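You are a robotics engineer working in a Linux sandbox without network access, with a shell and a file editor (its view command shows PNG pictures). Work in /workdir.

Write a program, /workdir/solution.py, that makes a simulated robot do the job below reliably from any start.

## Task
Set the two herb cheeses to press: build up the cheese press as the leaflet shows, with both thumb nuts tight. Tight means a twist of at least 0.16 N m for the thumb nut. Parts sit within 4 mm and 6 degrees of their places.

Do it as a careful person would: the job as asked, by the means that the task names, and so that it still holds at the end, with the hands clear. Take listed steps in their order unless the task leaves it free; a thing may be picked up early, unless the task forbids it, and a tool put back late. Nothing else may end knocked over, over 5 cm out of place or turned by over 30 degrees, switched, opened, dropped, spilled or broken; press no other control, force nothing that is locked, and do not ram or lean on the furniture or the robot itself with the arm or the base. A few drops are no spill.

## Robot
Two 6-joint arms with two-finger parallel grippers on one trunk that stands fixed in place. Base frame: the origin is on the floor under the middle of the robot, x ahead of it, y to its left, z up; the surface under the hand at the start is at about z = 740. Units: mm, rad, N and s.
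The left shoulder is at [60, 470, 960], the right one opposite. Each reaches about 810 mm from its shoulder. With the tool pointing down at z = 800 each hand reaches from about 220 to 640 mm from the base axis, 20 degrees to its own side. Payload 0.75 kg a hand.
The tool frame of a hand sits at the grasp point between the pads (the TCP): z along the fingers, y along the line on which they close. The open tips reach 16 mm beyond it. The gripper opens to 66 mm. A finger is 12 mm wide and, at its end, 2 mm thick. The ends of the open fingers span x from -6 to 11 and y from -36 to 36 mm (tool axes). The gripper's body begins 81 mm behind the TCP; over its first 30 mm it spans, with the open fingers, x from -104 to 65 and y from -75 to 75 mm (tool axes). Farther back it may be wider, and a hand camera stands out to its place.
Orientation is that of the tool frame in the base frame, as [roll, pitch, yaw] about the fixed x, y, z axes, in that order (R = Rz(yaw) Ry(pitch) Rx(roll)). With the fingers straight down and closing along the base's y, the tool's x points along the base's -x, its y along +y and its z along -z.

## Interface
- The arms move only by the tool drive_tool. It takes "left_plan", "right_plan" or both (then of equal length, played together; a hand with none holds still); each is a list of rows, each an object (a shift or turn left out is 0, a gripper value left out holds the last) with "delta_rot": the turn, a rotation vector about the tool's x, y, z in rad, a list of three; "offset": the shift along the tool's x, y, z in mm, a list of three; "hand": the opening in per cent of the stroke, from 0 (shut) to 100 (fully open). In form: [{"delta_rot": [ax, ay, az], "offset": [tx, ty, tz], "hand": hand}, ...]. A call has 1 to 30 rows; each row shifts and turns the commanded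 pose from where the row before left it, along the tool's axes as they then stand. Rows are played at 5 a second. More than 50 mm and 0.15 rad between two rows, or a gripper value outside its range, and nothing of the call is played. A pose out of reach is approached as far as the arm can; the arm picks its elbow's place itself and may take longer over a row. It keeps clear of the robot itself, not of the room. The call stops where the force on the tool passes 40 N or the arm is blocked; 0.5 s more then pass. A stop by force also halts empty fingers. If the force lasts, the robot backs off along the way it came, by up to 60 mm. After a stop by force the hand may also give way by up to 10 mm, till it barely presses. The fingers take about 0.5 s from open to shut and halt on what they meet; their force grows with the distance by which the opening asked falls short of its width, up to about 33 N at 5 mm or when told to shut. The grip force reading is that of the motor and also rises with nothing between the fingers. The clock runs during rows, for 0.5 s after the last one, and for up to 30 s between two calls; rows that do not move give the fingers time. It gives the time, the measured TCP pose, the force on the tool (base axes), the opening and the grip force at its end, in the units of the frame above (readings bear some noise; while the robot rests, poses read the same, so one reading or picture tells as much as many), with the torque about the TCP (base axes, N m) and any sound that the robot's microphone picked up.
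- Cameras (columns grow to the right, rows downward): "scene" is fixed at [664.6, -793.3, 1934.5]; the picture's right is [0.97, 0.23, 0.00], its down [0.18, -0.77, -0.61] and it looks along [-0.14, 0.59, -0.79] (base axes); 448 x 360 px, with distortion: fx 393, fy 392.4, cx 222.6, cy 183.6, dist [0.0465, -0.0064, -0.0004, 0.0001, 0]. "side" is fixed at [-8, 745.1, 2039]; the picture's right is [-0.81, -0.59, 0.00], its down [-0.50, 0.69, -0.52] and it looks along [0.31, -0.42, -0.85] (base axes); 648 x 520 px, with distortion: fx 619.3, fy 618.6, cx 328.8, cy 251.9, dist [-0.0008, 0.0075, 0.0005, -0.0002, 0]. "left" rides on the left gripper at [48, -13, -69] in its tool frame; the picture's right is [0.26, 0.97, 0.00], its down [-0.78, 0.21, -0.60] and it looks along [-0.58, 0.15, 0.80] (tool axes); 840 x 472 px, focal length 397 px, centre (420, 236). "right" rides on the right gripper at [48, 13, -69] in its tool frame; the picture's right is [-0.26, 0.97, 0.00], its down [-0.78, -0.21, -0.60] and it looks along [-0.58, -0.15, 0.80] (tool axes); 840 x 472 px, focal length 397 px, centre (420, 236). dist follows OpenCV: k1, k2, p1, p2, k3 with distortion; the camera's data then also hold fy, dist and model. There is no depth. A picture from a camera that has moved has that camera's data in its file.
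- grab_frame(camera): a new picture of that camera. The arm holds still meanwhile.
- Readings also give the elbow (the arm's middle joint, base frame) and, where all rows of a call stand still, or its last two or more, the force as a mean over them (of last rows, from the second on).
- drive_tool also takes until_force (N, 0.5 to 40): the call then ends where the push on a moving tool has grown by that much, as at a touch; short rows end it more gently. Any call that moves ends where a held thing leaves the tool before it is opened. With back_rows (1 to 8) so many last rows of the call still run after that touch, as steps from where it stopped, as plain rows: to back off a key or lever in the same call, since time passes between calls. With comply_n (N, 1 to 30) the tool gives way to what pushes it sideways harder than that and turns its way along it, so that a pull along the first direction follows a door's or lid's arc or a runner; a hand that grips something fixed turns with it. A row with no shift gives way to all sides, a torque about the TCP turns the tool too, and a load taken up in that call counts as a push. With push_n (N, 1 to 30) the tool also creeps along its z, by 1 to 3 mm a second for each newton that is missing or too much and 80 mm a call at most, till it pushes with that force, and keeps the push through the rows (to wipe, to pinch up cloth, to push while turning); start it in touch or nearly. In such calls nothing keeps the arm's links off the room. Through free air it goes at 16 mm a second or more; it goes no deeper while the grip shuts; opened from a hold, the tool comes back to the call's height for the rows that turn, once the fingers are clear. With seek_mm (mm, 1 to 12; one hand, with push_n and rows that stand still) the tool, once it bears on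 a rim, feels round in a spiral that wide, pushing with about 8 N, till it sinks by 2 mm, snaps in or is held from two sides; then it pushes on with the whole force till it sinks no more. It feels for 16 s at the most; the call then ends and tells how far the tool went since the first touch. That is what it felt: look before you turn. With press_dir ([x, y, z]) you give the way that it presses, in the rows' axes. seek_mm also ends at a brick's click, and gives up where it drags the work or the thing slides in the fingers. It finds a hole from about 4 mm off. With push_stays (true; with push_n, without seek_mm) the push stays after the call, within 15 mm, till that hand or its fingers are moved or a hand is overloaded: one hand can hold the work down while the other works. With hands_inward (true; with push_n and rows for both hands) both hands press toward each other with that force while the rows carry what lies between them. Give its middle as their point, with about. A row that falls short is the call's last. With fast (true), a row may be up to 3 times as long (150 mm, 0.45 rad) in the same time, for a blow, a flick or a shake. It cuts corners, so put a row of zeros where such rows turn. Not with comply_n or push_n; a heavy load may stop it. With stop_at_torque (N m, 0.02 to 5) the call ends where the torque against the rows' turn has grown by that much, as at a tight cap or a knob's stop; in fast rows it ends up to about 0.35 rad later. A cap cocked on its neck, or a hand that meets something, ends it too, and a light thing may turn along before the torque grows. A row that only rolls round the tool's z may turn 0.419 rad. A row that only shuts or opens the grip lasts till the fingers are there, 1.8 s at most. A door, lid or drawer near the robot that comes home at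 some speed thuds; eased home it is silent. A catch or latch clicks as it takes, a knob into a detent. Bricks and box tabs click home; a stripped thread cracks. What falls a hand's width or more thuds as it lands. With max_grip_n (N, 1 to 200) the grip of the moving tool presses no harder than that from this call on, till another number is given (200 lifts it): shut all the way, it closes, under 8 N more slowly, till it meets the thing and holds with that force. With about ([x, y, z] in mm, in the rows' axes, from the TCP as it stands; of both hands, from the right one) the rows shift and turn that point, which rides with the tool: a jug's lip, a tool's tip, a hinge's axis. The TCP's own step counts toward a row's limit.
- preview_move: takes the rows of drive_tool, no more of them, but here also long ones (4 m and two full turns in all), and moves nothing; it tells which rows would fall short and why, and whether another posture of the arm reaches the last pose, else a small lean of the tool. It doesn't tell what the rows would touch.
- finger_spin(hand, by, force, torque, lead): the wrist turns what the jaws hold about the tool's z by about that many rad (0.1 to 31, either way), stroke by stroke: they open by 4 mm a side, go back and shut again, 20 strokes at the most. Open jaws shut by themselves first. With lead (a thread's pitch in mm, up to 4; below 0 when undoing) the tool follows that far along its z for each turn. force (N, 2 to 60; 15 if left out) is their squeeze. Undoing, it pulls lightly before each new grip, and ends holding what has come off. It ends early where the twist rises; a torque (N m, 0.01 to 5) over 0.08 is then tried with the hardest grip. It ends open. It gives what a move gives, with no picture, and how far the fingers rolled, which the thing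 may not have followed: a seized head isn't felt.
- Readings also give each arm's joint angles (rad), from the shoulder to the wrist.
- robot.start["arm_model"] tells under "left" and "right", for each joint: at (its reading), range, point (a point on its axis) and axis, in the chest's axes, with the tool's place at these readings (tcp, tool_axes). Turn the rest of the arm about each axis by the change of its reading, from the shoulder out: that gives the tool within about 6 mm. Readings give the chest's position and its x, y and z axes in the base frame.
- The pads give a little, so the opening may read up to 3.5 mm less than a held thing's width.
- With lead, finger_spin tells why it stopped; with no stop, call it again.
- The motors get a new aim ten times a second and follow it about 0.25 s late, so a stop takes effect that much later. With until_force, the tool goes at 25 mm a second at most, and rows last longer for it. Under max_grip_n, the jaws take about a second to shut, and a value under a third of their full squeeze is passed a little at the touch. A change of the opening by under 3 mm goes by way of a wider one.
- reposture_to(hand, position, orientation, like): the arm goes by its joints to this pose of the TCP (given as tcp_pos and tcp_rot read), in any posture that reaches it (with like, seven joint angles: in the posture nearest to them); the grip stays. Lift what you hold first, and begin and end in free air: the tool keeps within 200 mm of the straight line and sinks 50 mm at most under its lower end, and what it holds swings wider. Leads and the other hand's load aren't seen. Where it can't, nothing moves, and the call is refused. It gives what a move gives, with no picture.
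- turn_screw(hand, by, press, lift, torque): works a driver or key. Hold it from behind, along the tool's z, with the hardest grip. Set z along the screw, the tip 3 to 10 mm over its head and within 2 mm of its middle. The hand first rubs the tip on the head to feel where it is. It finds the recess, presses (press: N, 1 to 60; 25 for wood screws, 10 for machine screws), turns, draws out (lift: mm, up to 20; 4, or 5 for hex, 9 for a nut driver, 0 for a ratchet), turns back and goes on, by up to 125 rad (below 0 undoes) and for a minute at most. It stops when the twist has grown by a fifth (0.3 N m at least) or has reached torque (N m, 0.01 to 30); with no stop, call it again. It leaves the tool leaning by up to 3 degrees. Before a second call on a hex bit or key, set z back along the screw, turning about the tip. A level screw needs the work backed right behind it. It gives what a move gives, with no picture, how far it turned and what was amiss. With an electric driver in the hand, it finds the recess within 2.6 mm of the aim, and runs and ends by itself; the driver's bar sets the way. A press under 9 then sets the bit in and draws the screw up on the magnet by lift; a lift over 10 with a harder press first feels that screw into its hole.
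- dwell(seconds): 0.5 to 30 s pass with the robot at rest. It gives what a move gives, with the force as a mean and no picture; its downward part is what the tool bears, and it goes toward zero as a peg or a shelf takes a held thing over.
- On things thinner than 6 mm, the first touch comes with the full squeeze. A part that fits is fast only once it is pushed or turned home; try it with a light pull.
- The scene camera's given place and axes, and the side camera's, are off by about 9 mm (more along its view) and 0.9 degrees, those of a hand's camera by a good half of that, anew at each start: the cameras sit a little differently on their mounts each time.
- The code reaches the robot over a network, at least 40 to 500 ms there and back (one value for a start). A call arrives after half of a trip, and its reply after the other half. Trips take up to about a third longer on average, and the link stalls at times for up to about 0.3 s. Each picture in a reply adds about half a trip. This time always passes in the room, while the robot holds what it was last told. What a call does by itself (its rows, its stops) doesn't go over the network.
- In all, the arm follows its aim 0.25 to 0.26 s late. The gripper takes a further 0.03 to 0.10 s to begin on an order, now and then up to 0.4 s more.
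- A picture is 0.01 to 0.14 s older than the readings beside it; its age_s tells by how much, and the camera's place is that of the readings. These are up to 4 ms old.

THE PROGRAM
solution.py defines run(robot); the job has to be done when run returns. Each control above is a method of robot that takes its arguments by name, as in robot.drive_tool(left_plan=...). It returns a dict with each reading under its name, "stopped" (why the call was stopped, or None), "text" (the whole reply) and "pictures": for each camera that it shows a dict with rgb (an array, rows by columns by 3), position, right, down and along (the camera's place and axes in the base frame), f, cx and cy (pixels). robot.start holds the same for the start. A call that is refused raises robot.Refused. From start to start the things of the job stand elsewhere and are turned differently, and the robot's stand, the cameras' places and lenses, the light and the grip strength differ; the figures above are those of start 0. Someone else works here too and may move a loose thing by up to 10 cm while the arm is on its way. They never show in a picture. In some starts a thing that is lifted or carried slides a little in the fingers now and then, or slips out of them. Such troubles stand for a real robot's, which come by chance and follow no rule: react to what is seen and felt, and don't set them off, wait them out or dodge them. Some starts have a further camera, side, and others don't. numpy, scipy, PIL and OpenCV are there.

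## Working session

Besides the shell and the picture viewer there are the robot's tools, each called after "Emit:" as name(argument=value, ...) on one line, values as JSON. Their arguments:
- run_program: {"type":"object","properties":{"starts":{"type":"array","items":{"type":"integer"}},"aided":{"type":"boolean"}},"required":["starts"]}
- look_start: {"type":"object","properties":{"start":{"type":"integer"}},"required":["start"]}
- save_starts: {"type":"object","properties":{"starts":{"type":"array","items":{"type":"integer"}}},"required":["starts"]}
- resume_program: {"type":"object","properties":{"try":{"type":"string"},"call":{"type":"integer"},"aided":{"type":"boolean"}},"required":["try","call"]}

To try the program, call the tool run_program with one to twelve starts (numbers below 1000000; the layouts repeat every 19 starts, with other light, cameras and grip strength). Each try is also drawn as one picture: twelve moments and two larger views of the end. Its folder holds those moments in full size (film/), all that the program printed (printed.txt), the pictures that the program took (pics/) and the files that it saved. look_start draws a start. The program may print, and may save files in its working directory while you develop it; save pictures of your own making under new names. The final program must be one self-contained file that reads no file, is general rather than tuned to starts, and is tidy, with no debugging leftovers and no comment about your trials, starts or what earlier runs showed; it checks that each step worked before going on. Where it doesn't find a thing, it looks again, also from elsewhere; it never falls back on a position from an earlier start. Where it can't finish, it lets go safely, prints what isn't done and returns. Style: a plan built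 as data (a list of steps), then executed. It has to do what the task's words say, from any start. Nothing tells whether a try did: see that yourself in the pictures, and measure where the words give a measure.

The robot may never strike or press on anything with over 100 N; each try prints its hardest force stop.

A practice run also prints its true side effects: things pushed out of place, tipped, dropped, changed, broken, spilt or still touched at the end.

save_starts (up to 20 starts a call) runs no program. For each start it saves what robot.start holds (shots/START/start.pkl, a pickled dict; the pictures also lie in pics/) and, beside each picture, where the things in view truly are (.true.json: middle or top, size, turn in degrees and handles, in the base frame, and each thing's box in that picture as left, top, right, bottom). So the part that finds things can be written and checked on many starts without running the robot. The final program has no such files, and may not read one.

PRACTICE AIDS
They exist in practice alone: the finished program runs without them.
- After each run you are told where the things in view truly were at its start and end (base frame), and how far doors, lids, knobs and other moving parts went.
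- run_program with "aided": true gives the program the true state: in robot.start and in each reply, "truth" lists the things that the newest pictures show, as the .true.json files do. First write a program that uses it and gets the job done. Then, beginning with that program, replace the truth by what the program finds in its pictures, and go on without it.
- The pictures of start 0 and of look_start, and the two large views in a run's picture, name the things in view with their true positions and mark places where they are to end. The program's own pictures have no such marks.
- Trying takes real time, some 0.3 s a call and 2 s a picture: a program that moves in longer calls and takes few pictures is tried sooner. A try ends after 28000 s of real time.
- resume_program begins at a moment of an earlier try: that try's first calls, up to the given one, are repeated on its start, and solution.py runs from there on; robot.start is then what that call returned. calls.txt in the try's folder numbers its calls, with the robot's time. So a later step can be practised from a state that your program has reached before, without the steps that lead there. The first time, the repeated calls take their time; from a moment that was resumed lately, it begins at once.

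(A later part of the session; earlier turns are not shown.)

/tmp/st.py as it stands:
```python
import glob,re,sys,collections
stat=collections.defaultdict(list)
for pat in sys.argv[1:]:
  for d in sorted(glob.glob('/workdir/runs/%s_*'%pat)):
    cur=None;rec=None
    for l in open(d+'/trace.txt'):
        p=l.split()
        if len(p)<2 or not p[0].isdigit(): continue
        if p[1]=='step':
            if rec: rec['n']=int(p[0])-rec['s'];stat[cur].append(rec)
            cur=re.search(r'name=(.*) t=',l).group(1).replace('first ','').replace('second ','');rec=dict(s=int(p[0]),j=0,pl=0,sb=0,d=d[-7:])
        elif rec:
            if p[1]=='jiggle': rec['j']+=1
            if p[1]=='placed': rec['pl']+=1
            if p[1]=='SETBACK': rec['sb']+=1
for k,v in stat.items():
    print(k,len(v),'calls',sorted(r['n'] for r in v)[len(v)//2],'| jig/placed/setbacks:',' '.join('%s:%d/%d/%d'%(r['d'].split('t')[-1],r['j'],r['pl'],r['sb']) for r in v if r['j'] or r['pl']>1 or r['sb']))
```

Emit:
run_program(starts=[49,50,51,52,53,54,55,56,57,58,59,62], aided=true)

```text
start 49: the program ran to its end; ended at 2195 s after 1250 calls; force stops 0; side effects: none; picture: runs/037_start49/film.png
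truly, at the start (base frame, mm): cheese press base middle [356.0, -46.0, 830.0], turned -87.0 degrees; whey tray middle [404.0, 235.0, 751.0], turned -96.0 degrees; draining grid middle [583.0, 191.0, 757.0], turned 3.0 degrees; pressing bar middle [655.0, -302.0, 748.0], turned 91.0 degrees; cheese mould middle [585.0, 357.0, 770.0], turned 177.0 degrees; herb cheese middle [658.0, -98.0, 763.0], turned 74.0 degrees; wooden follower middle [487.0, 16.0, 760.0], turned 140.0 degrees; press spring middle [348.0, -323.0, 758.0], turned 91.0 degrees; brass washer middle [279.0, -378.0, 743.0], turned -150.0 degrees; cheese mould middle [462.0, 439.0, 770.0], turned 60.0 degrees; herb cheese middle [550.0, -272.0, 763.0], turned 175.0 degrees; wooden follower middle [532.0, -544.0, 760.0], turned -180.0 degrees; press spring middle [471.0, -154.0, 758.0], turned 37.0 degrees; brass washer middle [549.0, -463.0, 743.0], turned -7.0 degrees; thumb nut middle [532.0, -102.0, 749.0], turned -152.0 degrees; thumb nut middle [530.0, -396.0, 749.0], turned 90.0 degrees
truly, at the end (base frame, mm): cheese press base middle [355.0, -46.0, 830.0], turned -87.0 degrees; whey tray middle [355.0, -45.0, 764.0], turned -87.0 degrees; draining grid middle [354.0, -47.0, 774.0], turned 93.0 degrees; pressing bar middle [355.0, -47.0, 860.0], turned 93.0 degrees; cheese mould middle [358.0, -89.0, 792.0], turned 133.0 degrees; herb cheese middle [354.0, -3.0, 789.0], turned 147.0 degrees; wooden follower middle [353.0, -3.0, 832.0], turned -163.0 degrees; press spring middle [348.0, 58.0, 886.0], turned -88.0 degrees; brass washer middle [350.0, 59.0, 907.0], turned 25.0 degrees; cheese mould middle [353.0, -4.0, 792.0], turned 126.0 degrees; herb cheese middle [358.0, -90.0, 789.0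], turned -160.0 degrees; wooden follower middle [359.0, -89.0, 832.0], turned -124.0 degrees; press spring middle [361.0, -151.0, 886.0], turned 49.0 degrees; brass washer middle [361.0, -151.0, 907.0], turned 36.0 degrees; thumb nut middle [350.0, 59.0, 920.0], turned -133.0 degrees; thumb nut middle [360.0, -151.0, 920.0], turned 126.0 degrees
Setback while trying to fit the grid: the left arm stopped short (stopped in row 11 (left hand): the held thing left the tool; the commanded pose is now the measured one)
Setback while trying to fit the grid: the left arm stopped short (stopped in row 10 (left hand): the held thing left the tool; the commanded pose is now the measured one)
Setback while trying to fit the first mould: the mould is not where it was
Setback while trying to fit the second follower: the press is not where it was
Setback while trying to fit the second washer: the right arm stopped short (stopped in row 10 (right hand): the held thing left the tool; the commanded pose is now the measured one)
The first nut is tight: 0.33 N m beyond its free run.
The second nut is tight: 0.27 N m beyond its free run.
The cheeses are set to press.

start 50: the program ran to its end; ended at 2577 s after 1189 calls; force stops 0; side effects: none; picture: runs/037_start50/film.png
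truly, at the start (base frame, mm): cheese press base middle [499.0, -37.0, 830.0], turned -88.0 degrees; whey tray middle [325.0, 241.0, 751.0], turned -107.0 degrees; draining grid middle [644.0, 235.0, 757.0], turned 170.0 degrees; pressing bar middle [625.0, -279.0, 748.0], turned -83.0 degrees; cheese mould middle [502.0, 186.0, 770.0], turned -31.0 degrees; herb cheese middle [640.0, -95.0, 763.0], turned 53.0 degrees; wooden follower middle [546.0, -222.0, 760.0], turned -104.0 degrees; press spring middle [581.0, -457.0, 758.0], turned 149.0 degrees; brass washer middle [433.0, -435.0, 743.0], turned 131.0 degrees; cheese mould middle [567.0, 371.0, 770.0], turned -112.0 degrees; herb cheese middle [368.0, 69.0, 763.0], turned -16.0 degrees; wooden follower middle [327.0, -512.0, 760.0], turned -138.0 degrees; press spring middle [557.0, -353.0, 758.0], turned -140.0 degrees; brass washer middle [612.0, -577.0, 743.0], turned 145.0 degrees; thumb nut middle [340.0, -378.0, 749.0], turned 103.0 degrees; thumb nut middle [632.0, -473.0, 749.0], turned -77.0 degrees
truly, at the end (base frame, mm): cheese press base middle [498.0, -34.0, 830.0], turned -87.0 degrees; whey tray middle [499.0, -34.0, 764.0], turned -87.0 degrees; draining grid middle [498.0, -34.0, 774.0], turned -87.0 degrees; pressing bar middle [499.0, -33.0, 860.0], turned -87.0 degrees; cheese mould middle [497.0, 9.0, 792.0], turned 125.0 degrees; herb cheese middle [497.0, 8.0, 789.0], turned 35.0 degrees; wooden follower middle [501.0, -76.0, 832.0], turned -143.0 degrees; press spring middle [492.0, 71.0, 886.0], turned -71.0 degrees; brass washer middle [492.0, 71.0, 907.0], turned -23.0 degrees; cheese mould middle [501.0, -76.0, 792.0], turned -61.0 degrees; herb cheese middle [500.0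, -75.0, 789.0], turned -84.0 degrees; wooden follower middle [497.0, 10.0, 832.0], turned 95.0 degrees; press spring middle [505.0, -139.0, 886.0], turned -114.0 degrees; brass washer middle [505.0, -139.0, 907.0], turned -170.0 degrees; thumb nut middle [492.0, 71.0, 920.0], turned -106.0 degrees; thumb nut middle [504.0, -139.0, 920.0], turned -30.0 degrees
Setback while trying to fit the grid: the left arm stopped short (stopped in row 10 (left hand): the held thing left the tool; the commanded pose is now the measured one)
Setback while trying to fit the second mould: the mould is not where it was
The first nut is tight: 0.24 N m beyond its free run.
The second nut is tight: 0.25 N m beyond its free run.
The cheeses are set to press.

start 51: the program ran to its end; ended at 2064 s after 1182 calls; force stops 0; side effects: none; picture: runs/037_start51/film.png
truly, at the start (base frame, mm): cheese press base middle [415.0, 44.0, 830.0], turned 152.0 degrees; whey tray middle [397.0, 259.0, 751.0], turned -38.0 degrees; draining grid middle [615.0, 288.0, 757.0], turned 41.0 degrees; pressing bar middle [598.0, -297.0, 748.0], turned -93.0 degrees; cheese mould middle [450.0, 462.0, 770.0], turned -39.0 degrees; herb cheese middle [697.0, -386.0, 763.0], turned -107.0 degrees; wooden follower middle [363.0, -156.0, 760.0], turned -26.0 degrees; press spring middle [492.0, -360.0, 758.0], turned 117.0 degrees; brass washer middle [618.0, -105.0, 743.0], turned 167.0 degrees; cheese mould middle [671.0, 477.0, 770.0], turned 156.0 degrees; herb cheese middle [473.0, -435.0, 763.0], turned -30.0 degrees; wooden follower middle [531.0, -278.0, 760.0], turned -1.0 degrees; press spring middle [570.0, -142.0, 758.0], turned -150.0 degrees; brass washer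 middle [322.0, -332.0, 743.0], turned -24.0 degrees; thumb nut middle [321.0, -441.0, 749.0], turned 58.0 degrees; thumb nut middle [558.0, -535.0, 749.0], turned -56.0 degrees
truly, at the end (base frame, mm): cheese press base middle [416.0, 43.0, 830.0], turned 152.0 degrees; whey tray middle [416.0, 42.0, 764.0], turned 152.0 degrees; draining grid middle [418.0, 42.0, 774.0], turned -28.0 degrees; pressing bar middle [415.0, 42.0, 860.0], turned -28.0 degrees; cheese mould middle [455.0, 23.0, 792.0], turned -117.0 degrees; herb cheese middle [380.0, 61.0, 789.0], turned -31.0 degrees; wooden follower middle [379.0, 62.0, 832.0], turned -158.0 degrees; press spring middle [323.0, 91.0, 886.0], turned 22.0 degrees; brass washer middle [508.0, -7.0, 907.0], turned 180.0 degrees; cheese mould middle [379.0, 61.0, 792.0], turned -2.0 degrees; herb cheese middle [456.0, 24.0, 789.0], turned -174.0 degrees; wooden follower middle [456.0, 24.0, 832.0], turned 23.0 degrees; press spring middle [508.0, -8.0, 886.0], turned -141.0 degrees; brass washer middle [322.0, 92.0, 907.0], turned -145.0 degrees; thumb nut middle [509.0, -7.0, 920.0], turned -50.0 degrees; thumb nut middle [323.0, 92.0, 920.0], turned -90.0 degrees
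The first nut is tight: 0.24 N m beyond its free run.
The second nut is tight: 0.26 N m beyond its free run.
The cheeses are set to press.

start 52: the program ran to its end; ended at 2383 s after 1214 calls; force stops 0; side effects: none; picture: runs/037_start52/film.png
truly, at the start (base frame, mm): cheese press base middle [497.0, -17.0, 830.0], turned -94.0 degrees; whey tray middle [341.0, 217.0, 751.0], turned -81.0 degrees; draining grid middle [658.0, 172.0, 757.0], turned 92.0 degrees; pressing bar middle [686.0, -440.0, 748.0], turned -2.0 degrees; cheese mould middle [572.0, 414.0, 770.0], turned -35.0 degrees; herb cheese middle [321.0, -349.0, 763.0], turned 146.0 degrees; wooden follower middle [661.0, -254.0, 760.0], turned 162.0 degrees; press spring middle [272.0, -136.0, 758.0], turned -90.0 degrees; brass washer middle [317.0, -492.0, 743.0], turned -69.0 degrees; cheese mould middle [463.0, 320.0, 770.0], turned -17.0 degrees; herb cheese middle [375.0, -47.0, 763.0], turned 126.0 degrees; wooden follower middle [559.0, -575.0, 760.0], turned 73.0 degrees; press spring middle [277.0, -497.0, 758.0], turned 2.0 degrees; brass washer middle [565.0, -275.0, 743.0], turned 150.0 degrees; thumb nut middle [639.0, -106.0, 749.0], turned 96.0 degrees; thumb nut middle [464.0, -456.0, 749.0], turned 121.0 degrees
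truly, at the end (base frame, mm): cheese press base middle [497.0, -16.0, 830.0], turned -94.0 degrees; whey tray middle [497.0, -16.0, 764.0], turned 86.0 degrees; draining grid middle [496.0, -16.0, 774.0], turned 86.0 degrees; pressing bar middle [498.0, -17.0, 860.0], turned 86.0 degrees; cheese mould middle [500.0, 26.0, 792.0], turned -142.0 degrees; herb cheese middle [493.0, -60.0, 789.0], turned -6.0 degrees; wooden follower middle [501.0, 26.0, 832.0], turned 174.0 degrees; press spring middle [489.0, -121.0, 886.0], turned -142.0 degrees; brass washer middle [504.0, 87.0, 907.0], turned 176.0 degrees; cheese mould middle [494.0, -60.0, 792.0], turned 130.0 degrees; wooden follower middle [495.0, -60.0, 832.0], turned -15.0 degrees; press spring middle [504.0, 87.0, 886.0], turned -136.0 degrees; thumb nut middle [504.0, 88.0, 920.0], turned 95.0 degrees; thumb nut middle [490.0, -121.0, 920.0], turned 165.0 degrees; lollipop middle [360.0, 765.0, 780.0], turned -90.0 degrees; cheese slate middle [450.0, -290.0, 744.0], turned -90.0 degrees
Setback while trying to fit the tray: the tray has turned too far in the fingers
Setback while trying to fit the tray: the right arm stopped short (stopped in row 28 (right hand): the held thing left the tool; the commanded pose is now the measured one)
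Setback while trying to fit the tray: the right arm stopped short (stopped in row 1 (right hand): the held thing left the tool; the commanded pose is now the measured one)
Setback while trying to fit the second follower: the follower is not where it was
The first nut is tight: 0.24 N m beyond its free run.
The second nut is tight: 0.29 N m beyond its free run.
The cheeses are set to press.

start 53: the program ran to its end; ended at 2293 s after 1307 calls; force stops 0; side effects: none; picture: runs/037_start53/film.png
truly, at the start (base frame, mm): cheese press base middle [402.0, 43.0, 830.0], turned 171.0 degrees; whey tray middle [445.0, 196.0, 751.0], turned 8.0 degrees; draining grid middle [628.0, 214.0, 757.0], turned -100.0 degrees; pressing bar middle [735.0, -383.0, 748.0], turned -115.0 degrees; cheese mould middle [539.0, 427.0, 770.0], turned -105.0 degrees; herb cheese middle [643.0, 11.0, 763.0], turned 124.0 degrees; wooden follower middle [507.0, -101.0, 760.0], turned 117.0 degrees; press spring middle [424.0, -408.0, 758.0], turned -128.0 degrees; brass washer middle [607.0, -352.0, 743.0], turned -130.0 degrees; cheese mould middle [426.0, 361.0, 770.0], turned -86.0 degrees; herb cheese middle [293.0, -154.0, 763.0], turned -175.0 degrees; wooden follower middle [538.0, -280.0, 760.0], turned 96.0 degrees; press spring middle [662.0, -199.0, 758.0], turned -92.0 degrees; brass washer middle [374.0, -335.0, 743.0], turned -118.0 degrees; thumb nut middle [288.0, -427.0, 749.0], turned 20.0 degrees; thumb nut middle [499.0, -519.0, 749.0], turned -80.0 degrees
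truly, at the end (base frame, mm): cheese press base middle [403.0, 44.0, 830.0], turned 172.0 degrees; whey tray middle [403.0, 45.0, 764.0], turned 172.0 degrees; draining grid middle [401.0, 45.0, 774.0], turned 172.0 degrees; pressing bar middle [402.0, 45.0, 860.0], turned 172.0 degrees; cheese mould middle [359.0, 51.0, 792.0], turned 119.0 degrees; herb cheese middle [359.0, 51.0, 789.0], turned 21.0 degrees; wooden follower middle [360.0, 50.0, 832.0], turned 159.0 degrees; press spring middle [299.0, 58.0, 886.0], turned 130.0 degrees; brass washer middle [299.0, 60.0, 907.0], turned -77.0 degrees; cheese mould middle [445.0, 39.0, 792.0], turned -121.0 degrees; herb cheese middle [444.0, 40.0, 789.0], turned -6.0 degrees; wooden follower middle [445.0, 37.0, 832.0], turned 127.0 degrees; press spring middle [506.0, 29.0, 886.0], turned -64.0 degrees; brass washer middle [507.0, 30.0, 907.0], turned 104.0 degrees; thumb nut middle [507.0, 29.0, 920.0], turned -105.0 degrees; thumb nut middle [299.0, 59.0, 920.0], turned -160.0 degrees
Setback while trying to fit the first follower: the follower is not where it was
Setback while trying to fit the bar: the bar has turned too far in the fingers
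The first nut is tight: 0.32 N m beyond its free run.
The second nut is tight: 0.25 N m beyond its free run.
The cheeses are set to press.

start 54: the program ran to its end; ended at 2132 s after 1187 calls; force stops 0; side effects: none; picture: runs/037_start54/film.png
truly, at the start (base frame, mm): cheese press base middle [446.0, -102.0, 830.0], turned 11.0 degrees; whey tray middle [472.0, 146.0, 751.0], turned 129.0 degrees; draining grid middle [723.0, 253.0, 757.0], turned 20.0 degrees; pressing bar middle [736.0, -345.0, 748.0], turned 13.0 degrees; cheese mould middle [613.0, 83.0, 770.0], turned 94.0 degrees; herb cheese middle [355.0, -312.0, 763.0], turned 145.0 degrees; wooden follower middle [289.0, -489.0, 760.0], turned -83.0 degrees; press spring middle [572.0, -525.0, 758.0], turned 135.0 degrees; brass washer middle [300.0, -387.0, 743.0], turned -86.0 degrees; cheese mould middle [565.0, 416.0, 770.0], turned -38.0 degrees; herb cheese middle [510.0, -279.0, 767.0], turned 105.0 degrees; wooden follower middle [629.0, -3.0, 760.0], turned 107.0 degrees; press spring middle [521.0, -370.0, 758.0], turned -1.0 degrees; brass washer middle [630.0, -478.0, 743.0], turned 67.0 degrees; thumb nut middle [601.0, -241.0, 749.0], turned -31.0 degrees; thumb nut middle [519.0, -483.0, 749.0], turned -51.0 degrees
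truly, at the end (base frame, mm): cheese press base middle [446.0, -103.0, 830.0], turned 11.0 degrees; whey tray middle [447.0, -103.0, 764.0], turned 10.0 degrees; draining grid middle [446.0, -103.0, 774.0], turned 10.0 degrees; pressing bar middle [447.0, -103.0, 860.0], turned 11.0 degrees; cheese mould middle [488.0, -96.0, 792.0], turned 55.0 degrees; herb cheese middle [404.0, -112.0, 789.0], turned 176.0 degrees; wooden follower middle [404.0, -112.0, 832.0], turned -23.0 degrees; press spring middle [342.0, -123.0, 886.0], turned -166.0 degrees; brass washer middle [343.0, -122.0, 907.0], turned -55.0 degrees; cheese mould middle [405.0, -112.0, 792.0], turned 133.0 degrees; herb cheese middle [488.0, -95.0, 789.0], turned 145.0 degrees; wooden follower middle [488.0, -97.0, 832.0], turned 78.0 degrees; press spring middle [549.0, -83.0, 886.0], turned -107.0 degrees; brass washer middle [549.0, -84.0, 907.0], turned 111.0 degrees; thumb nut middle [549.0, -83.0, 920.0], turned 9.0 degrees; thumb nut middle [343.0, -123.0, 920.0], turned 2.0 degrees
The first nut is tight: 0.27 N m beyond its free run.
The second nut is tight: 0.26 N m beyond its free run.
The cheeses are set to press.

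start 55: the program ran to its end; ended at 2251 s after 1202 calls; force stops 0; side effects: none; picture: runs/037_start55/film.png
truly, at the start (base frame, mm): cheese press base middle [403.0, 104.0, 830.0], turned 119.0 degrees; whey tray middle [370.0, 356.0, 751.0], turned 153.0 degrees; draining grid middle [659.0, 305.0, 757.0], turned 161.0 degrees; pressing bar middle [672.0, -266.0, 748.0], turned 94.0 degrees; cheese mould middle [614.0, 456.0, 770.0], turned -96.0 degrees; herb cheese middle [559.0, -252.0, 767.0], turned -126.0 degrees; wooden follower middle [588.0, 124.0, 760.0], turned -56.0 degrees; press spring middle [546.0, -331.0, 758.0], turned -3.0 degrees; brass washer middle [597.0, -361.0, 743.0], turned 67.0 degrees; cheese mould middle [682.0, 549.0, 770.0], turned 19.0 degrees; herb cheese middle [394.0, -246.0, 763.0], turned 103.0 degrees; wooden follower middle [624.0, 18.0, 760.0], turned 70.0 degrees; press spring middle [521.0, -377.0, 758.0], turned -63.0 degrees; brass washer middle [621.0, -106.0, 743.0], turned 109.0 degrees; thumb nut middle [298.0, -76.0, 749.0], turned -82.0 degrees; thumb nut middle [489.0, -428.0, 749.0], turned -18.0 degrees
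truly, at the end (base frame, mm): cheese press base middle [403.0, 104.0, 830.0], turned 119.0 degrees; whey tray middle [405.0, 103.0, 764.0], turned 119.0 degrees; draining grid middle [404.0, 103.0, 774.0], turned 119.0 degrees; pressing bar middle [404.0, 104.0, 860.0], turned 119.0 degrees; cheese mould middle [424.0, 65.0, 792.0], turned -115.0 degrees; herb cheese middle [383.0, 141.0, 789.0], turned -71.0 degrees; wooden follower middle [424.0, 65.0, 832.0], turned -70.0 degrees; press spring middle [454.0, 11.0, 886.0], turned 144.0 degrees; brass washer middle [454.0, 11.0, 907.0], turned 84.0 degrees; cheese mould middle [384.0, 141.0, 792.0], turned 119.0 degrees; herb cheese middle [425.0, 64.0, 789.0], turned -90.0 degrees; wooden follower middle [383.0, 141.0, 832.0], turned -63.0 degrees; press spring middle [353.0, 195.0, 886.0], turned 102.0 degrees; brass washer middle [353.0, 196.0, 907.0], turned -140.0 degrees; thumb nut middle [454.0, 12.0, 920.0], turned -53.0 degrees; thumb nut middle [353.0, 196.0, 920.0], turned -160.0 degrees
Setback while trying to fit the first cheese: the cheese is not where it was
The first nut is tight: 0.26 N m beyond its free run.
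The second nut is tight: 0.24 N m beyond its free run.
The cheeses are set to press.

start 56: the program ran to its end; ended at 1402 s after 717 calls; force stops 0; side effects: none; picture: runs/037_start56/film.png
truly, at the start (base frame, mm): cheese press base middle [396.0, 91.0, 830.0], turned -49.0 degrees; whey tray middle [370.0, 441.0, 751.0], turned 132.0 degrees; draining grid middle [601.0, 178.0, 757.0], turned -91.0 degrees; pressing bar middle [635.0, -231.0, 748.0], turned -92.0 degrees; cheese mould middle [678.0, 367.0, 770.0], turned -50.0 degrees; herb cheese middle [460.0, -484.0, 763.0], turned -131.0 degrees; wooden follower middle [722.0, -283.0, 760.0], turned 8.0 degrees; press spring middle [537.0, -469.0, 758.0], turned -38.0 degrees; brass washer middle [526.0, -148.0, 743.0], turned -132.0 degrees; cheese mould middle [363.0, 279.0, 770.0], turned 2.0 degrees; herb cheese middle [360.0, -301.0, 763.0], turned 159.0 degrees; wooden follower middle [292.0, -117.0, 760.0], turned -91.0 degrees; press spring middle [577.0, -102.0, 758.0], turned -15.0 degrees; brass washer middle [537.0, -284.0, 743.0], turned 23.0 degrees; thumb nut middle [688.0, -420.0, 749.0], turned -76.0 degrees; thumb nut middle [332.0, -203.0, 749.0], turned 47.0 degrees
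truly, at the end (base frame, mm): cheese press base middle [397.0, 93.0, 830.0], turned -50.0 degrees; whey tray middle [397.0, 93.0, 764.0], turned 130.0 degrees; draining grid middle [396.0, 93.0, 774.0], turned -49.0 degrees; pressing bar middle [396.0, 93.0, 860.0], turned -50.0 degrees; cheese mould middle [369.0, 125.0, 792.0], turned 65.0 degrees; herb cheese middle [367.0, 124.0, 789.0], turned 111.0 degrees; wooden follower middle [369.0, 125.0, 832.0], turned 53.0 degrees; press spring middle [329.0, 175.0, 886.0], turned -66.0 degrees; brass washer middle [526.0, -148.0, 743.0], turned -132.0 degrees; cheese mould middle [424.0, 61.0, 792.0], turned 23.0 degrees; herb cheese middle [424.0, 62.0, 789.0], turned -9.0 degrees; wooden follower middle [425.0, 60.0, 832.0], turned -71.0 degrees; press spring middle [464.0, 12.0, 886.0], turned 0.0 degrees; brass washer middle [537.0, -284.0, 743.0], turned 23.0 degrees; thumb nut middle [688.0, -420.0, 749.0], turned -76.0 degrees; thumb nut middle [332.0, -203.0, 749.0], turned 47.0 degrees
Setback while trying to fit the first washer: the washer is not where it was
Setback while trying to fit the first washer: the washer is not where it was
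Setback while trying to fit the first washer: the washer is not where it was
Setback while trying to fit the first washer: the washer is not where it was
Setback while trying to fit the first washer: the washer is not where it was
Not done: fit the first washer; fit the second washer; fit the first nut; fit the second nut; tighten the first nut; tighten the second nut

start 57: the program ran to its end; ended at 2353 s after 1412 calls; force stops 0; side effects: none; picture: runs/037_start57/film.png
truly, at the start (base frame, mm): cheese press base middle [462.0, 111.0, 830.0], turned -88.0 degrees; whey tray middle [377.0, 380.0, 751.0], turned 116.0 degrees; draining grid middle [556.0, 411.0, 757.0], turned -84.0 degrees; pressing bar middle [660.0, -122.0, 748.0], turned -93.0 degrees; cheese mould middle [711.0, 325.0, 770.0], turned -90.0 degrees; herb cheese middle [627.0, 200.0, 763.0], turned -71.0 degrees; wooden follower middle [449.0, -313.0, 760.0], turned -93.0 degrees; press spring middle [671.0, -397.0, 758.0], turned -148.0 degrees; brass washer middle [288.0, -54.0, 743.0], turned -68.0 degrees; cheese mould middle [417.0, 582.0, 770.0], turned 97.0 degrees; herb cheese middle [559.0, -118.0, 763.0], turned 107.0 degrees; wooden follower middle [599.0, 77.0, 760.0], turned 92.0 degrees; press spring middle [615.0, -278.0, 758.0], turned 55.0 degrees; brass washer middle [693.0, -294.0, 743.0], turned -138.0 degrees; thumb nut middle [599.0, 10.0, 749.0], turned -102.0 degrees; thumb nut middle [285.0, -253.0, 749.0], turned 118.0 degrees
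truly, at the end (base frame, mm): cheese press base middle [460.0, 111.0, 830.0], turned -89.0 degrees; whey tray middle [460.0, 110.0, 764.0], turned 91.0 degrees; draining grid middle [460.0, 111.0, 774.0], turned -88.0 degrees; pressing bar middle [460.0, 110.0, 860.0], turned -89.0 degrees; cheese mould middle [459.0, 155.0, 792.0], turned 0.0 degrees; wooden follower middle [459.0, 154.0, 832.0], turned 68.0 degrees; press spring middle [463.0, 7.0, 886.0], turned -104.0 degrees; brass washer middle [463.0, 5.0, 907.0], turned -43.0 degrees; cheese mould middle [461.0, 68.0, 792.0], turned 37.0 degrees; herb cheese middle [460.0, 154.0, 789.0], turned 149.0 degrees; wooden follower middle [462.0, 68.0, 832.0], turned 84.0 degrees; press spring middle [456.0, 216.0, 886.0], turned 127.0 degrees; brass washer middle [457.0, 217.0, 907.0], turned -22.0 degrees; thumb nut middle [457.0, 216.0, 920.0], turned -32.0 degrees; thumb nut middle [462.0, 6.0, 920.0], turned -60.0 degrees; herb curd tub middle [510.0, -770.0, 752.0], turned -80.0 degrees
Setback while trying to fit the tray: the tray is not where it was
Setback while trying to fit the second cheese: the left arm stopped short (stopped in row 9 (left hand): the held thing left the tool; the commanded pose is now the measured one)
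Setback while trying to fit the second washer: the washer does not go into its place
The first nut is tight: 0.27 N m beyond its free run.
The second nut is tight: 0.25 N m beyond its free run.
The cheeses are set to press.

start 58: the program ran to its end; ended at 2098 s after 1132 calls; force stops 0; side effects: none; picture: runs/037_start58/film.png
truly, at the start (base frame, mm): cheese press base middle [371.0, 10.0, 830.0], turned -3.0 degrees; whey tray middle [381.0, 242.0, 751.0], turned 147.0 degrees; draining grid middle [556.0, 197.0, 757.0], turned 95.0 degrees; pressing bar middle [604.0, -75.0, 748.0], turned -65.0 degrees; cheese mould middle [427.0, 437.0, 770.0], turned -177.0 degrees; herb cheese middle [328.0, -133.0, 763.0], turned 129.0 degrees; wooden follower middle [606.0, -442.0, 760.0], turned -77.0 degrees; press spring middle [410.0, -498.0, 758.0], turned 25.0 degrees; brass washer middle [568.0, -544.0, 743.0], turned -34.0 degrees; cheese mould middle [634.0, 409.0, 770.0], turned -53.0 degrees; herb cheese middle [622.0, -320.0, 763.0], turned -96.0 degrees; wooden follower middle [726.0, -421.0, 760.0], turned 172.0 degrees; press spring middle [534.0, -300.0, 758.0], turned -108.0 degrees; brass washer middle [356.0, -539.0, 743.0], turned -116.0 degrees; thumb nut middle [370.0, -319.0, 749.0], turned -57.0 degrees; thumb nut middle [545.0, -357.0, 749.0], turned -119.0 degrees
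truly, at the end (base frame, mm): cheese press base middle [371.0, 8.0, 830.0], turned -3.0 degrees; whey tray middle [372.0, 8.0, 764.0], turned -3.0 degrees; draining grid middle [372.0, 8.0, 774.0], turned -4.0 degrees; pressing bar middle [372.0, 8.0, 860.0], turned -3.0 degrees; cheese mould middle [416.0, 5.0, 792.0], turned 143.0 degrees; herb cheese middle [329.0, 11.0, 789.0], turned -139.0 degrees; wooden follower middle [416.0, 7.0, 832.0], turned -30.0 degrees; press spring middle [477.0, 2.0, 886.0], turned -114.0 degrees; brass washer middle [267.0, 14.0, 907.0], turned -31.0 degrees; cheese mould middle [328.0, 10.0, 792.0], turned 179.0 degrees; herb cheese middle [417.0, 6.0, 789.0], turned -61.0 degrees; wooden follower middle [328.0, 11.0, 832.0], turned -112.0 degrees; press spring middle [268.0, 13.0, 886.0], turned -33.0 degrees; brass washer middle [477.0, 3.0, 907.0], turned 109.0 degrees; thumb nut middle [476.0, 3.0, 920.0], turned 176.0 degrees; thumb nut middle [266.0, 13.0, 920.0], turned -58.0 degrees
The first nut is tight: 0.27 N m beyond its free run.
The second nut is tight: 0.27 N m beyond its free run.
The cheeses are set to press.

start 59: the program ran to its end; ended at 2000 s after 1067 calls; force stops 0; side effects: none; picture: runs/037_start59/film.png
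truly, at the start (base frame, mm): cheese press base middle [322.0, -69.0, 830.0], turned 2.0 degrees; whey tray middle [378.0, 300.0, 751.0], turned 69.0 degrees; draining grid middle [510.0, 138.0, 757.0], turned -92.0 degrees; pressing bar middle [624.0, -357.0, 748.0], turned 93.0 degrees; cheese mould middle [313.0, 81.0, 770.0], turned 16.0 degrees; herb cheese middle [495.0, -463.0, 763.0], turned -91.0 degrees; wooden follower middle [564.0, -163.0, 760.0], turned 104.0 degrees; press spring middle [304.0, -210.0, 758.0], turned 123.0 degrees; brass washer middle [245.0, -245.0, 743.0], turned -165.0 degrees; cheese mould middle [576.0, 458.0, 770.0], turned -37.0 degrees; herb cheese middle [388.0, -473.0, 763.0], turned -148.0 degrees; wooden follower middle [596.0, 2.0, 760.0], turned 160.0 degrees; press spring middle [627.0, -177.0, 758.0], turned -103.0 degrees; brass washer middle [398.0, -605.0, 743.0], turned -79.0 degrees; thumb nut middle [698.0, -388.0, 749.0], turned 11.0 degrees; thumb nut middle [550.0, -246.0, 749.0], turned 49.0 degrees
truly, at the end (base frame, mm): cheese press base middle [321.0, -70.0, 830.0], turned 3.0 degrees; whey tray middle [321.0, -70.0, 764.0], turned 3.0 degrees; draining grid middle [322.0, -70.0, 774.0], turned -176.0 degrees; pressing bar middle [322.0, -70.0, 860.0], turned -177.0 degrees; cheese mould middle [364.0, -68.0, 792.0], turned -17.0 degrees; herb cheese middle [279.0, -71.0, 789.0], turned -36.0 degrees; wooden follower middle [365.0, -68.0, 832.0], turned 129.0 degrees; press spring middle [425.0, -66.0, 886.0], turned 120.0 degrees; brass washer middle [217.0, -74.0, 907.0], turned -114.0 degrees; cheese mould middle [279.0, -72.0, 792.0], turned -166.0 degrees; herb cheese middle [364.0, -67.0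, 789.0], turned -98.0 degrees; wooden follower middle [279.0, -71.0, 832.0], turned 71.0 degrees; press spring middle [217.0, -75.0, 886.0], turned -57.0 degrees; brass washer middle [426.0, -66.0, 907.0], turned -24.0 degrees; thumb nut middle [217.0, -75.0, 920.0], turned 85.0 degrees; thumb nut middle [426.0, -65.0, 920.0], turned 72.0 degrees
The first nut is tight: 0.29 N m beyond its free run.
The second nut is tight: 0.24 N m beyond its free run.
The cheeses are set to press.

start 62: the program ran to its end; ended at 2334 s after 1207 calls; force stops 0; side effects: none; picture: runs/037_start62/film.png
truly, at the start (base frame, mm): cheese press base middle [377.0, 59.0, 830.0], turned -45.0 degrees; whey tray middle [516.0, 301.0, 751.0], turned 15.0 degrees; draining grid middle [646.0, 56.0, 757.0], turned 109.0 degrees; pressing bar middle [719.0, -275.0, 748.0], turned -39.0 degrees; cheese mould middle [501.0, 442.0, 770.0], turned -166.0 degrees; herb cheese middle [540.0, -120.0, 763.0], turned 177.0 degrees; wooden follower middle [327.0, -137.0, 760.0], turned 5.0 degrees; press spring middle [616.0, -92.0, 758.0], turned -68.0 degrees; brass washer middle [230.0, -247.0, 743.0], turned 23.0 degrees; cheese mould middle [725.0, 396.0, 770.0], turned 9.0 degrees; herb cheese middle [282.0, -313.0, 763.0], turned 119.0 degrees; wooden follower middle [703.0, -427.0, 760.0], turned 50.0 degrees; press spring middle [523.0, -187.0, 758.0], turned 17.0 degrees; brass washer middle [524.0, -232.0, 743.0], turned 117.0 degrees; thumb nut middle [470.0, -316.0, 749.0], turned 5.0 degrees; thumb nut middle [624.0, -406.0, 749.0], turned -167.0 degrees
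truly, at the end (base frame, mm): cheese press base middle [376.0, 56.0, 830.0], turned -45.0 degrees; whey tray middle [377.0, 55.0, 764.0], turned -45.0 degrees; draining grid middle [376.0, 56.0, 774.0], turned -45.0 degrees; pressing bar middle [377.0, 56.0, 860.0], turned 135.0 degrees; cheese mould middle [406.0, 26.0, 792.0], turned 115.0 degrees; herb cheese middle [406.0, 25.0, 789.0], turned 172.0 degrees; wooden follower middle [406.0, 25.0, 832.0], turned -143.0 degrees; press spring middle [303.0, 131.0, 886.0], turned -36.0 degrees; brass washer middle [302.0, 131.0, 907.0], turned -117.0 degrees; cheese mould middle [346.0, 86.0, 792.0], turned 180.0 degrees; herb cheese middle [345.0, 86.0, 789.0], turned -22.0 degrees; wooden follower middle [345.0, 86.0, 832.0], turned 113.0 degrees; press spring middle [449.0, -19.0, 886.0], turned 33.0 degrees; brass washer middle [450.0, -19.0, 907.0], turned 165.0 degrees; thumb nut middle [302.0, 131.0, 920.0], turned -84.0 degrees; thumb nut middle [450.0, -19.0, 920.0], turned -107.0 degrees
Setback while trying to fit the second cheese: the right arm stopped short (stopped in row 11 (right hand): the held thing left the tool; the commanded pose is now the measured one)
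The first nut is tight: 0.25 N m beyond its free run.
The second nut is tight: 0.26 N m beyond its free run.
The cheeses are set to press.
```

```bash
cd /workdir/runs/037_start56; grep -v -E " (lower|lift|held|truth|slide|stroke|wring) " trace.txt | tail -60 | cut -c1-220; cat /workdir/dev/zz.py /workdir/dev/rl.py
```

```text
557 down short=-0.59
558 shut opening=17.00
588 placed short=0.14 error=[-0.49 1.18 0.25] tilt=0.32
596 seat sighting=(1.51 0.93 0.96 0.96 35.60) error=[-0.32 0.46 -0.05] home=[-105.32 0.46 127.95]
596 step name=fit the second spring t=1110.90 cpu=221.51 wall=1306.67
596 plan arm=right cost=10.20 direct=True tilt=-44.00 slant=(0 0 0) at=[536.37 -467.65 740.02] lie=0.02
599 hover sighting=(1.00 0.83 1.00 1.00 22.20) moved=[-0.21 0.17 0.04]
605 hover sighting=(1.00 0.75 0.98 0.98 22.00) moved=[0.21 0.05 0.06]
615 down short=0.05
616 shut opening=16.80
642 jiggle force=[-1.70 -3.00 1.70]
658 placed short=-0.23 error=[0.66 -0.86 -0.37] tilt=0.34
667 seat sighting=(2.00 0.74 0.89 0.89 23.60) error=[1.08 -1.21 0.21] home=[106.08 -1.21 128.21]
667 step name=fit the first washer t=1212.20 cpu=229.89 wall=1390.67
667 plan arm=right cost=6.74 direct=True tilt=31.00 slant=(0 0 0) at=[535.75 -282.11 739.93] lie=0.08
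672 hover sighting=(0.58 0.23 0.08 0.08 -37.40) moved=[0.00 0.00 0.00]
672 SETBACK why=the washer is not where it was
679 guess start=[464.01 14.39 904.09] at=[464.01 14.39 907.09] axis=[0.00 -0.00 1.00] sighting=(0.00 0.00 0.00 0.00 0.00) gain=0.00
679 guess start=[535.75 -282.11 740.00] at=[535.88 -282.38 743.15] axis=[-0.00 0.00 1.00] sighting=(3.00 0.74 1.00 1.00 51.15) gain=38.55
679 guess start=[527.95 -284.08 758.00] at=[535.87 -282.34 743.15] axis=[0.00 -0.00 1.00] sighting=(3.00 0.76 1.00 1.00 54.00) gain=56.40
679 guess start=[806.63 -56.99 740.00] at=[787.19 -71.27 754.09] axis=[-0.15 -0.15 0.98] sighting=(1.00 0.36 1.00 0.70 0.80) gain=-3.60
679 guess start=[777.74 -115.59 758.00] at=[745.62 -131.95 786.31] axis=[0.06 -0.07 1.00] sighting=(1.37 0.44 0.81 0.68 -3.15) gain=-9.70
679 guess start=[815.03 28.98 740.00] at=[799.56 8.69 747.67] axis=[-0.29 0.18 0.94] sighting=(0.76 0.47 0.69 0.46 -1.10) gain=-14.05
679 guess start=[790.64 10.27 758.00] at=[786.01 -1.40 757.96] axis=[-0.20 0.11 0.97] sighting=(0.73 0.53 0.67 0.42 0.15) gain=-6.85
679 examined spot=[535.75 -282.11 750.00] found=[535.87 -282.34 743.15] axis=[0.00 -0.00 1.00]
679 plan arm=right cost=6.74 direct=True tilt=31.00 slant=(0 0 0) at=[535.87 -282.34 740.15] lie=0.01
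683 hover sighting=(0.57 0.27 0.42 0.42 -23.40) moved=[0.91 -1.41 -0.68]
683 SETBACK why=the washer is not where it was
690 guess start=[461.80 18.33 904.10] at=[461.81 18.33 907.10] axis=[0.00 -0.00 1.00] sighting=(0.00 0.00 0.00 0.00 0.00) gain=0.00
690 guess start=[536.78 -283.74 740.00] at=[534.26 -278.49 743.20] axis=[-0.00 0.00 1.00] sighting=(3.00 0.74 1.00 1.00 51.75) gain=45.75
690 guess start=[526.93 -280.44 758.00] at=[534.32 -278.47 743.07] axis=[-0.00 0.00 1.00] sighting=(3.00 0.78 1.00 1.00 56.60) gain=41.00
690 guess start=[775.94 -109.64 758.00] at=[748.33 -122.56 782.62] axis=[0.13 -0.26 0.96] sighting=(1.22 0.33 0.89 0.59 -6.05) gain=-22.05
690 guess start=[807.09 -49.88 740.00] at=[798.44 -54.57 746.42] axis=[0.09 -0.10 0.99] sighting=(1.00 0.33 1.00 0.61 -0.10) gain=-0.10
690 guess start=[812.46 33.75 740.00] at=[799.95 14.15 745.95] axis=[0.19 0.27 0.94] sighting=(0.64 0.50 0.89 0.67 1.65) gain=-8.35
690 examined spot=[536.78 -283.74 750.00] found=[534.32 -278.47 743.07] axis=[-0.00 0.00 1.00]
690 plan arm=right cost=6.73 direct=True tilt=31.00 slant=(0 0 0) at=[534.32 -278.47 740.07] lie=0.01
694 hover sighting=(0.57 0.20 0.33 0.33 -30.40) moved=[1.48 -2.65 -1.37]
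694 SETBACK why=the washer is not where it was
701 guess start=[460.46 20.53 904.12] at=[460.46 20.53 907.12] axis=[0.00 -0.00 1.00] sighting=(0.00 0.00 0.00 0.00 0.00) gain=0.00
701 guess start=[535.81 -281.12 740.00] at=[533.21 -276.41 743.18] axis=[-0.00 0.00 1.00] sighting=(3.00 0.66 1.00 1.00 42.20) gain=43.75
701 guess start=[525.55 -278.53 758.00] at=[533.18 -276.42 743.14] axis=[-0.00 -0.00 1.00] sighting=(3.00 0.72 1.00 1.00 49.75) gain=42.70
701 guess start=[796.24 -98.95 740.00] at=[770.23 -108.53 765.94] axis=[-0.24 0.12 0.96] sighting=(1.42 0.32 0.73 0.48 -11.85) gain=-2.90
701 guess start=[773.08 -110.00 758.00] at=[746.67 -122.29 782.91] axis=[0.01 -0.05 1.00] sighting=(1.17 0.24 0.85 0.60 -10.20) gain=-12.05
701 guess start=[785.04 15.84 758.00] at=[775.46 -1.99 759.07] axis=[0.05 0.63 0.78] sighting=(0.59 0.90 0.60 0.50 1.00) gain=3.00
701 guess start=[810.89 33.93 740.00] at=[798.63 18.08 746.67] axis=[-0.12 0.23 0.97] sighting=(0.63 0.76 0.83 0.67 5.45) gain=3.45
701 examined spot=[535.81 -281.12 750.00] found=[533.18 -276.42 743.14] axis=[-0.00 -0.00 1.00]
701 plan arm=right cost=6.75 direct=True tilt=31.00 slant=(0 0 0) at=[533.18 -276.42 740.14] lie=0.02
705 hover sighting=(0.56 0.20 0.34 0.34 -28.85) moved=[1.43 -3.39 -1.39]
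705 SETBACK why=the washer is not where it was
712 guess start=[459.54 22.19 904.13] at=[459.54 22.19 907.13] axis=[0.00 -0.00 1.00] sighting=(0.00 0.00 0.00 0.00 0.00) gain=0.00
712 guess start=[534.61 -279.81 740.00] at=[532.60 -274.81 742.95] axis=[-0.00 0.00 1.00] sighting=(3.00 0.68 1.00 1.00 44.60) gain=56.20
712 guess start=[524.78 -276.77 758.00] at=[532.50 -274.81 742.95] axis=[-0.00 0.00 1.00] sighting=(3.00 0.75 1.00 1.00 53.20) gain=74.65
712 guess start=[796.65 -97.11 740.00] at=[768.68 -107.28 766.22] axis=[-0.26 0.12 0.96] sighting=(1.43 0.43 0.70 0.45 -8.85) gain=-2.25
712 guess start=[772.63 -107.82 758.00] at=[745.30 -120.38 783.86] axis=[-0.02 -0.09 1.00] sighting=(1.00 0.32 1.00 0.65 -0.40) gain=9.60
712 guess start=[808.81 35.13 740.00] at=[803.01 20.93 748.92] axis=[0.42 -0.34 0.84] sighting=(0.83 0.45 1.00 0.86 2.50) gain=20.70
712 guess start=[785.56 17.12 758.00] at=[773.24 7.59 764.40] axis=[0.08 0.47 0.88] sighting=(0.50 0.55 0.88 0.50 1.35) gain=0.95
712 examined spot=[534.61 -279.81 750.00] found=[532.50 -274.81 742.95] axis=[-0.00 0.00 1.00]
712 plan arm=right cost=6.75 direct=True tilt=31.00 slant=(0 0 0) at=[532.50 -274.81 739.95] lie=0.02
716 hover sighting=(0.51 0.26 0.61 0.48 -15.75) moved=[2.08 -3.84 -0.98]
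716 SETBACK why=the washer is not where it was
# zz.py run:call[:x0:y0:x1:y1] ... : raw above, overlay (found-sharp green, else magenta) below
from rl import *
import sys
def one(spec):
    a=spec.split(':');r,n=a[0],a[1]
    r=r if '_' in r else '032_start'+r
    job,arm,pic,w=load(r,n);job.world.observe(arm,pic,w)
    x0,y0,x1,y1=map(int,a[2:6]) if len(a)>2 else (190,0,650,380)
    sc=560/(x1-x0)
    raw=cv2.resize(cv2.imread(rundir(r)+'/raw_%04d.png'%int(n))[y0:y1,x0:x1],None,fx=sc,fy=sc,interpolation=cv2.INTER_CUBIC)
    im=raw.copy();cam=arm.camera();O=job.world.outlines(cam,pic)
    job.world.measure(arm,pic,O,2);owners,roles,offsets,found,g,points=job.world.dbg
    for u,o,f in zip(pixels_of(apply(inv(cam),points)),offsets,found): cv2.circle(im,tuple(((u+.5-(x0,y0))*sc).astype(int).tolist()),1,(0,160,0) if f and abs(o)<1.3 else (255,0,255),-1)
    print(spec,[(t.kind,*np.round(t.sighting,2).tolist()) for t in O if t.sighting.share>.2])
    return np.vstack([raw,im])
ims=[one(s) for s in sys.argv[1:]]
H=max(i.shape[0] for i in ims)
cv2.imwrite('/workdir/view/a.png',np.hstack([np.pad(i,((0,H-i.shape[0]),(0,0),(0,0))) for i in ims]))
# replay a look offline: rl.py run call -> returns job, arm, picture
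from dbg import *
import os
def rundir(r): return glob.glob('/workdir/runs/%03d_start*'%int(r))[0] if str(r).isdigit() else glob.glob('/workdir/runs/%s'%r)[0]
def load(r,n):
    d=rundir(r);n=int(n)
    _,job=pickle.load(open(d+'/look_%04d.pkl'%n,'rb'))
    upgrade(job)
    side,q,op,tint,widest=job.dbg
    arm=[a for a in job.arms if a.side==side][0]
    rgb=cv2.imread(d+'/raw_%04d.png'%n)[...,::-1]
    pic=Picture(rgb,q,op,tint);pic.mask_fingers(arm.mount)
    return job,arm,pic,widest
sol.trace=lambda *a,**k:None
```

```bash
cd /workdir/dev; python /tmp/st.py 037; grep -h "step name=end" ../runs/037_*/trace.txt
```

```text
fit the tray 12 calls 46 | jig/placed/setbacks: 52:0/0/3 53:1/1/0 57:0/1/1
fit the grid 12 calls 54 | jig/placed/setbacks: 49:0/1/2 50:0/1/1
fit the mould 24 calls 51 | jig/placed/setbacks: 49:0/1/1 50:0/1/1
fit the cheese 24 calls 52 | jig/placed/setbacks: 55:0/1/1 57:0/1/1 62:0/1/1
fit the follower 24 calls 50 | jig/placed/setbacks: 49:0/2/0 49:1/2/1 52:0/1/1 53:0/1/1
make room for the last parts 12 calls 0 | jig/placed/setbacks: 
fit the bar 12 calls 90 | jig/placed/setbacks: 52:1/1/0 53:10/3/1 54:1/1/0 55:2/1/0 58:1/1/0 62:2/1/0
fit the spring 24 calls 54 | jig/placed/setbacks: 56:1/1/0 57:1/2/0 59:1/1/0
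fit the washer 22 calls 47 | jig/placed/setbacks: 49:1/1/0 49:0/1/1 52:2/2/0 53:1/1/0 54:1/1/0 55:2/2/0 55:3/1/0 57:1/1/0 57:4/4/1
fit the nut 22 calls 43 | jig/placed/setbacks: 59:1/2/0
tighten the nut 22 calls 132 | jig/placed/setbacks: 
1248 step name=end t=2186.90 cpu=253.41 wall=2053.08
1188 step name=end t=2570.50 cpu=225.08 wall=2211.36
1180 step name=end t=2056.30 cpu=212.47 wall=1958.71
1213 step name=end t=2377.20 cpu=325.10 wall=2262.87
1305 step name=end t=2284.90 cpu=271.85 wall=2256.05
1186 step name=end t=2126.10 cpu=233.75 wall=2042.72
1201 step name=end t=2244.60 cpu=262.32 wall=2173.93
1411 step name=end t=2347.90 cpu=285.77 wall=2240.29
1130 step name=end t=2089.40 cpu=196.17 wall=1980.46
1065 step name=end t=1990.60 cpu=218.24 wall=1926.62
1205 step name=end t=2325.90 cpu=210.59 wall=2060.36
```

```bash
cd /workdir/dev; python zz.py 037_start56:672:0:0:840:472 037_start56:683:0:0:840:472
```

```text
037_start56:672:0:0:840:472 [('slate', 0.89, 0.67, 0.18, 0.18, -64.8), ('washer', 0.86, 0.92, 0.62, 0.62, 12.8), ('base', 0.51, 0.18, 1.0, 0.98, -11.0), ('tray', 0.66, 0.79, 0.54, 0.34, 21.6), ('mould', 0.41, 0.68, 0.82, 0.53, 7.35), ('mould', 0.26, 0.73, 1.0, 1.0, 9.45), ('follower', 0.47, 0.91, 0.97, 0.97, 15.2), ('follower', 0.27, 0.75, 1.0, 0.88, 5.6), ('bar', 1.0, 0.89, 1.0, 0.91, 31.4), ('spring', 0.42, 0.56, 0.0, 0.0, -13.4), ('spring', 0.85, 0.77, 0.05, 0.05, -12.8)]
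037_start56:683:0:0:840:472 [('slate', 0.9, 0.68, 0.15, 0.15, -67.2), ('washer', 0.62, 0.9, 0.57, 0.57, 8.25), ('base', 0.49, 0.29, 1.0, 0.98, -5.2), ('tray', 0.67, 0.74, 0.55, 0.33, 17.65), ('mould', 0.4, 0.85, 0.88, 0.53, 16.35), ('mould', 0.27, 0.87, 1.0, 1.0, 13.3), ('follower', 0.52, 0.74, 0.94, 0.94, 9.4), ('follower', 0.51, 0.77, 1.0, 0.94, 11.6), ('bar', 0.94, 0.78, 1.0, 0.95, 23.8), ('spring', 0.27, 0.55, 0.09, 0.09, -8.4), ('spring', 0.81, 0.68, 0.05, 0.05, -14.8), ('washer', 0.57, 0.25, 0.42, 0.42, -24.4)]
```

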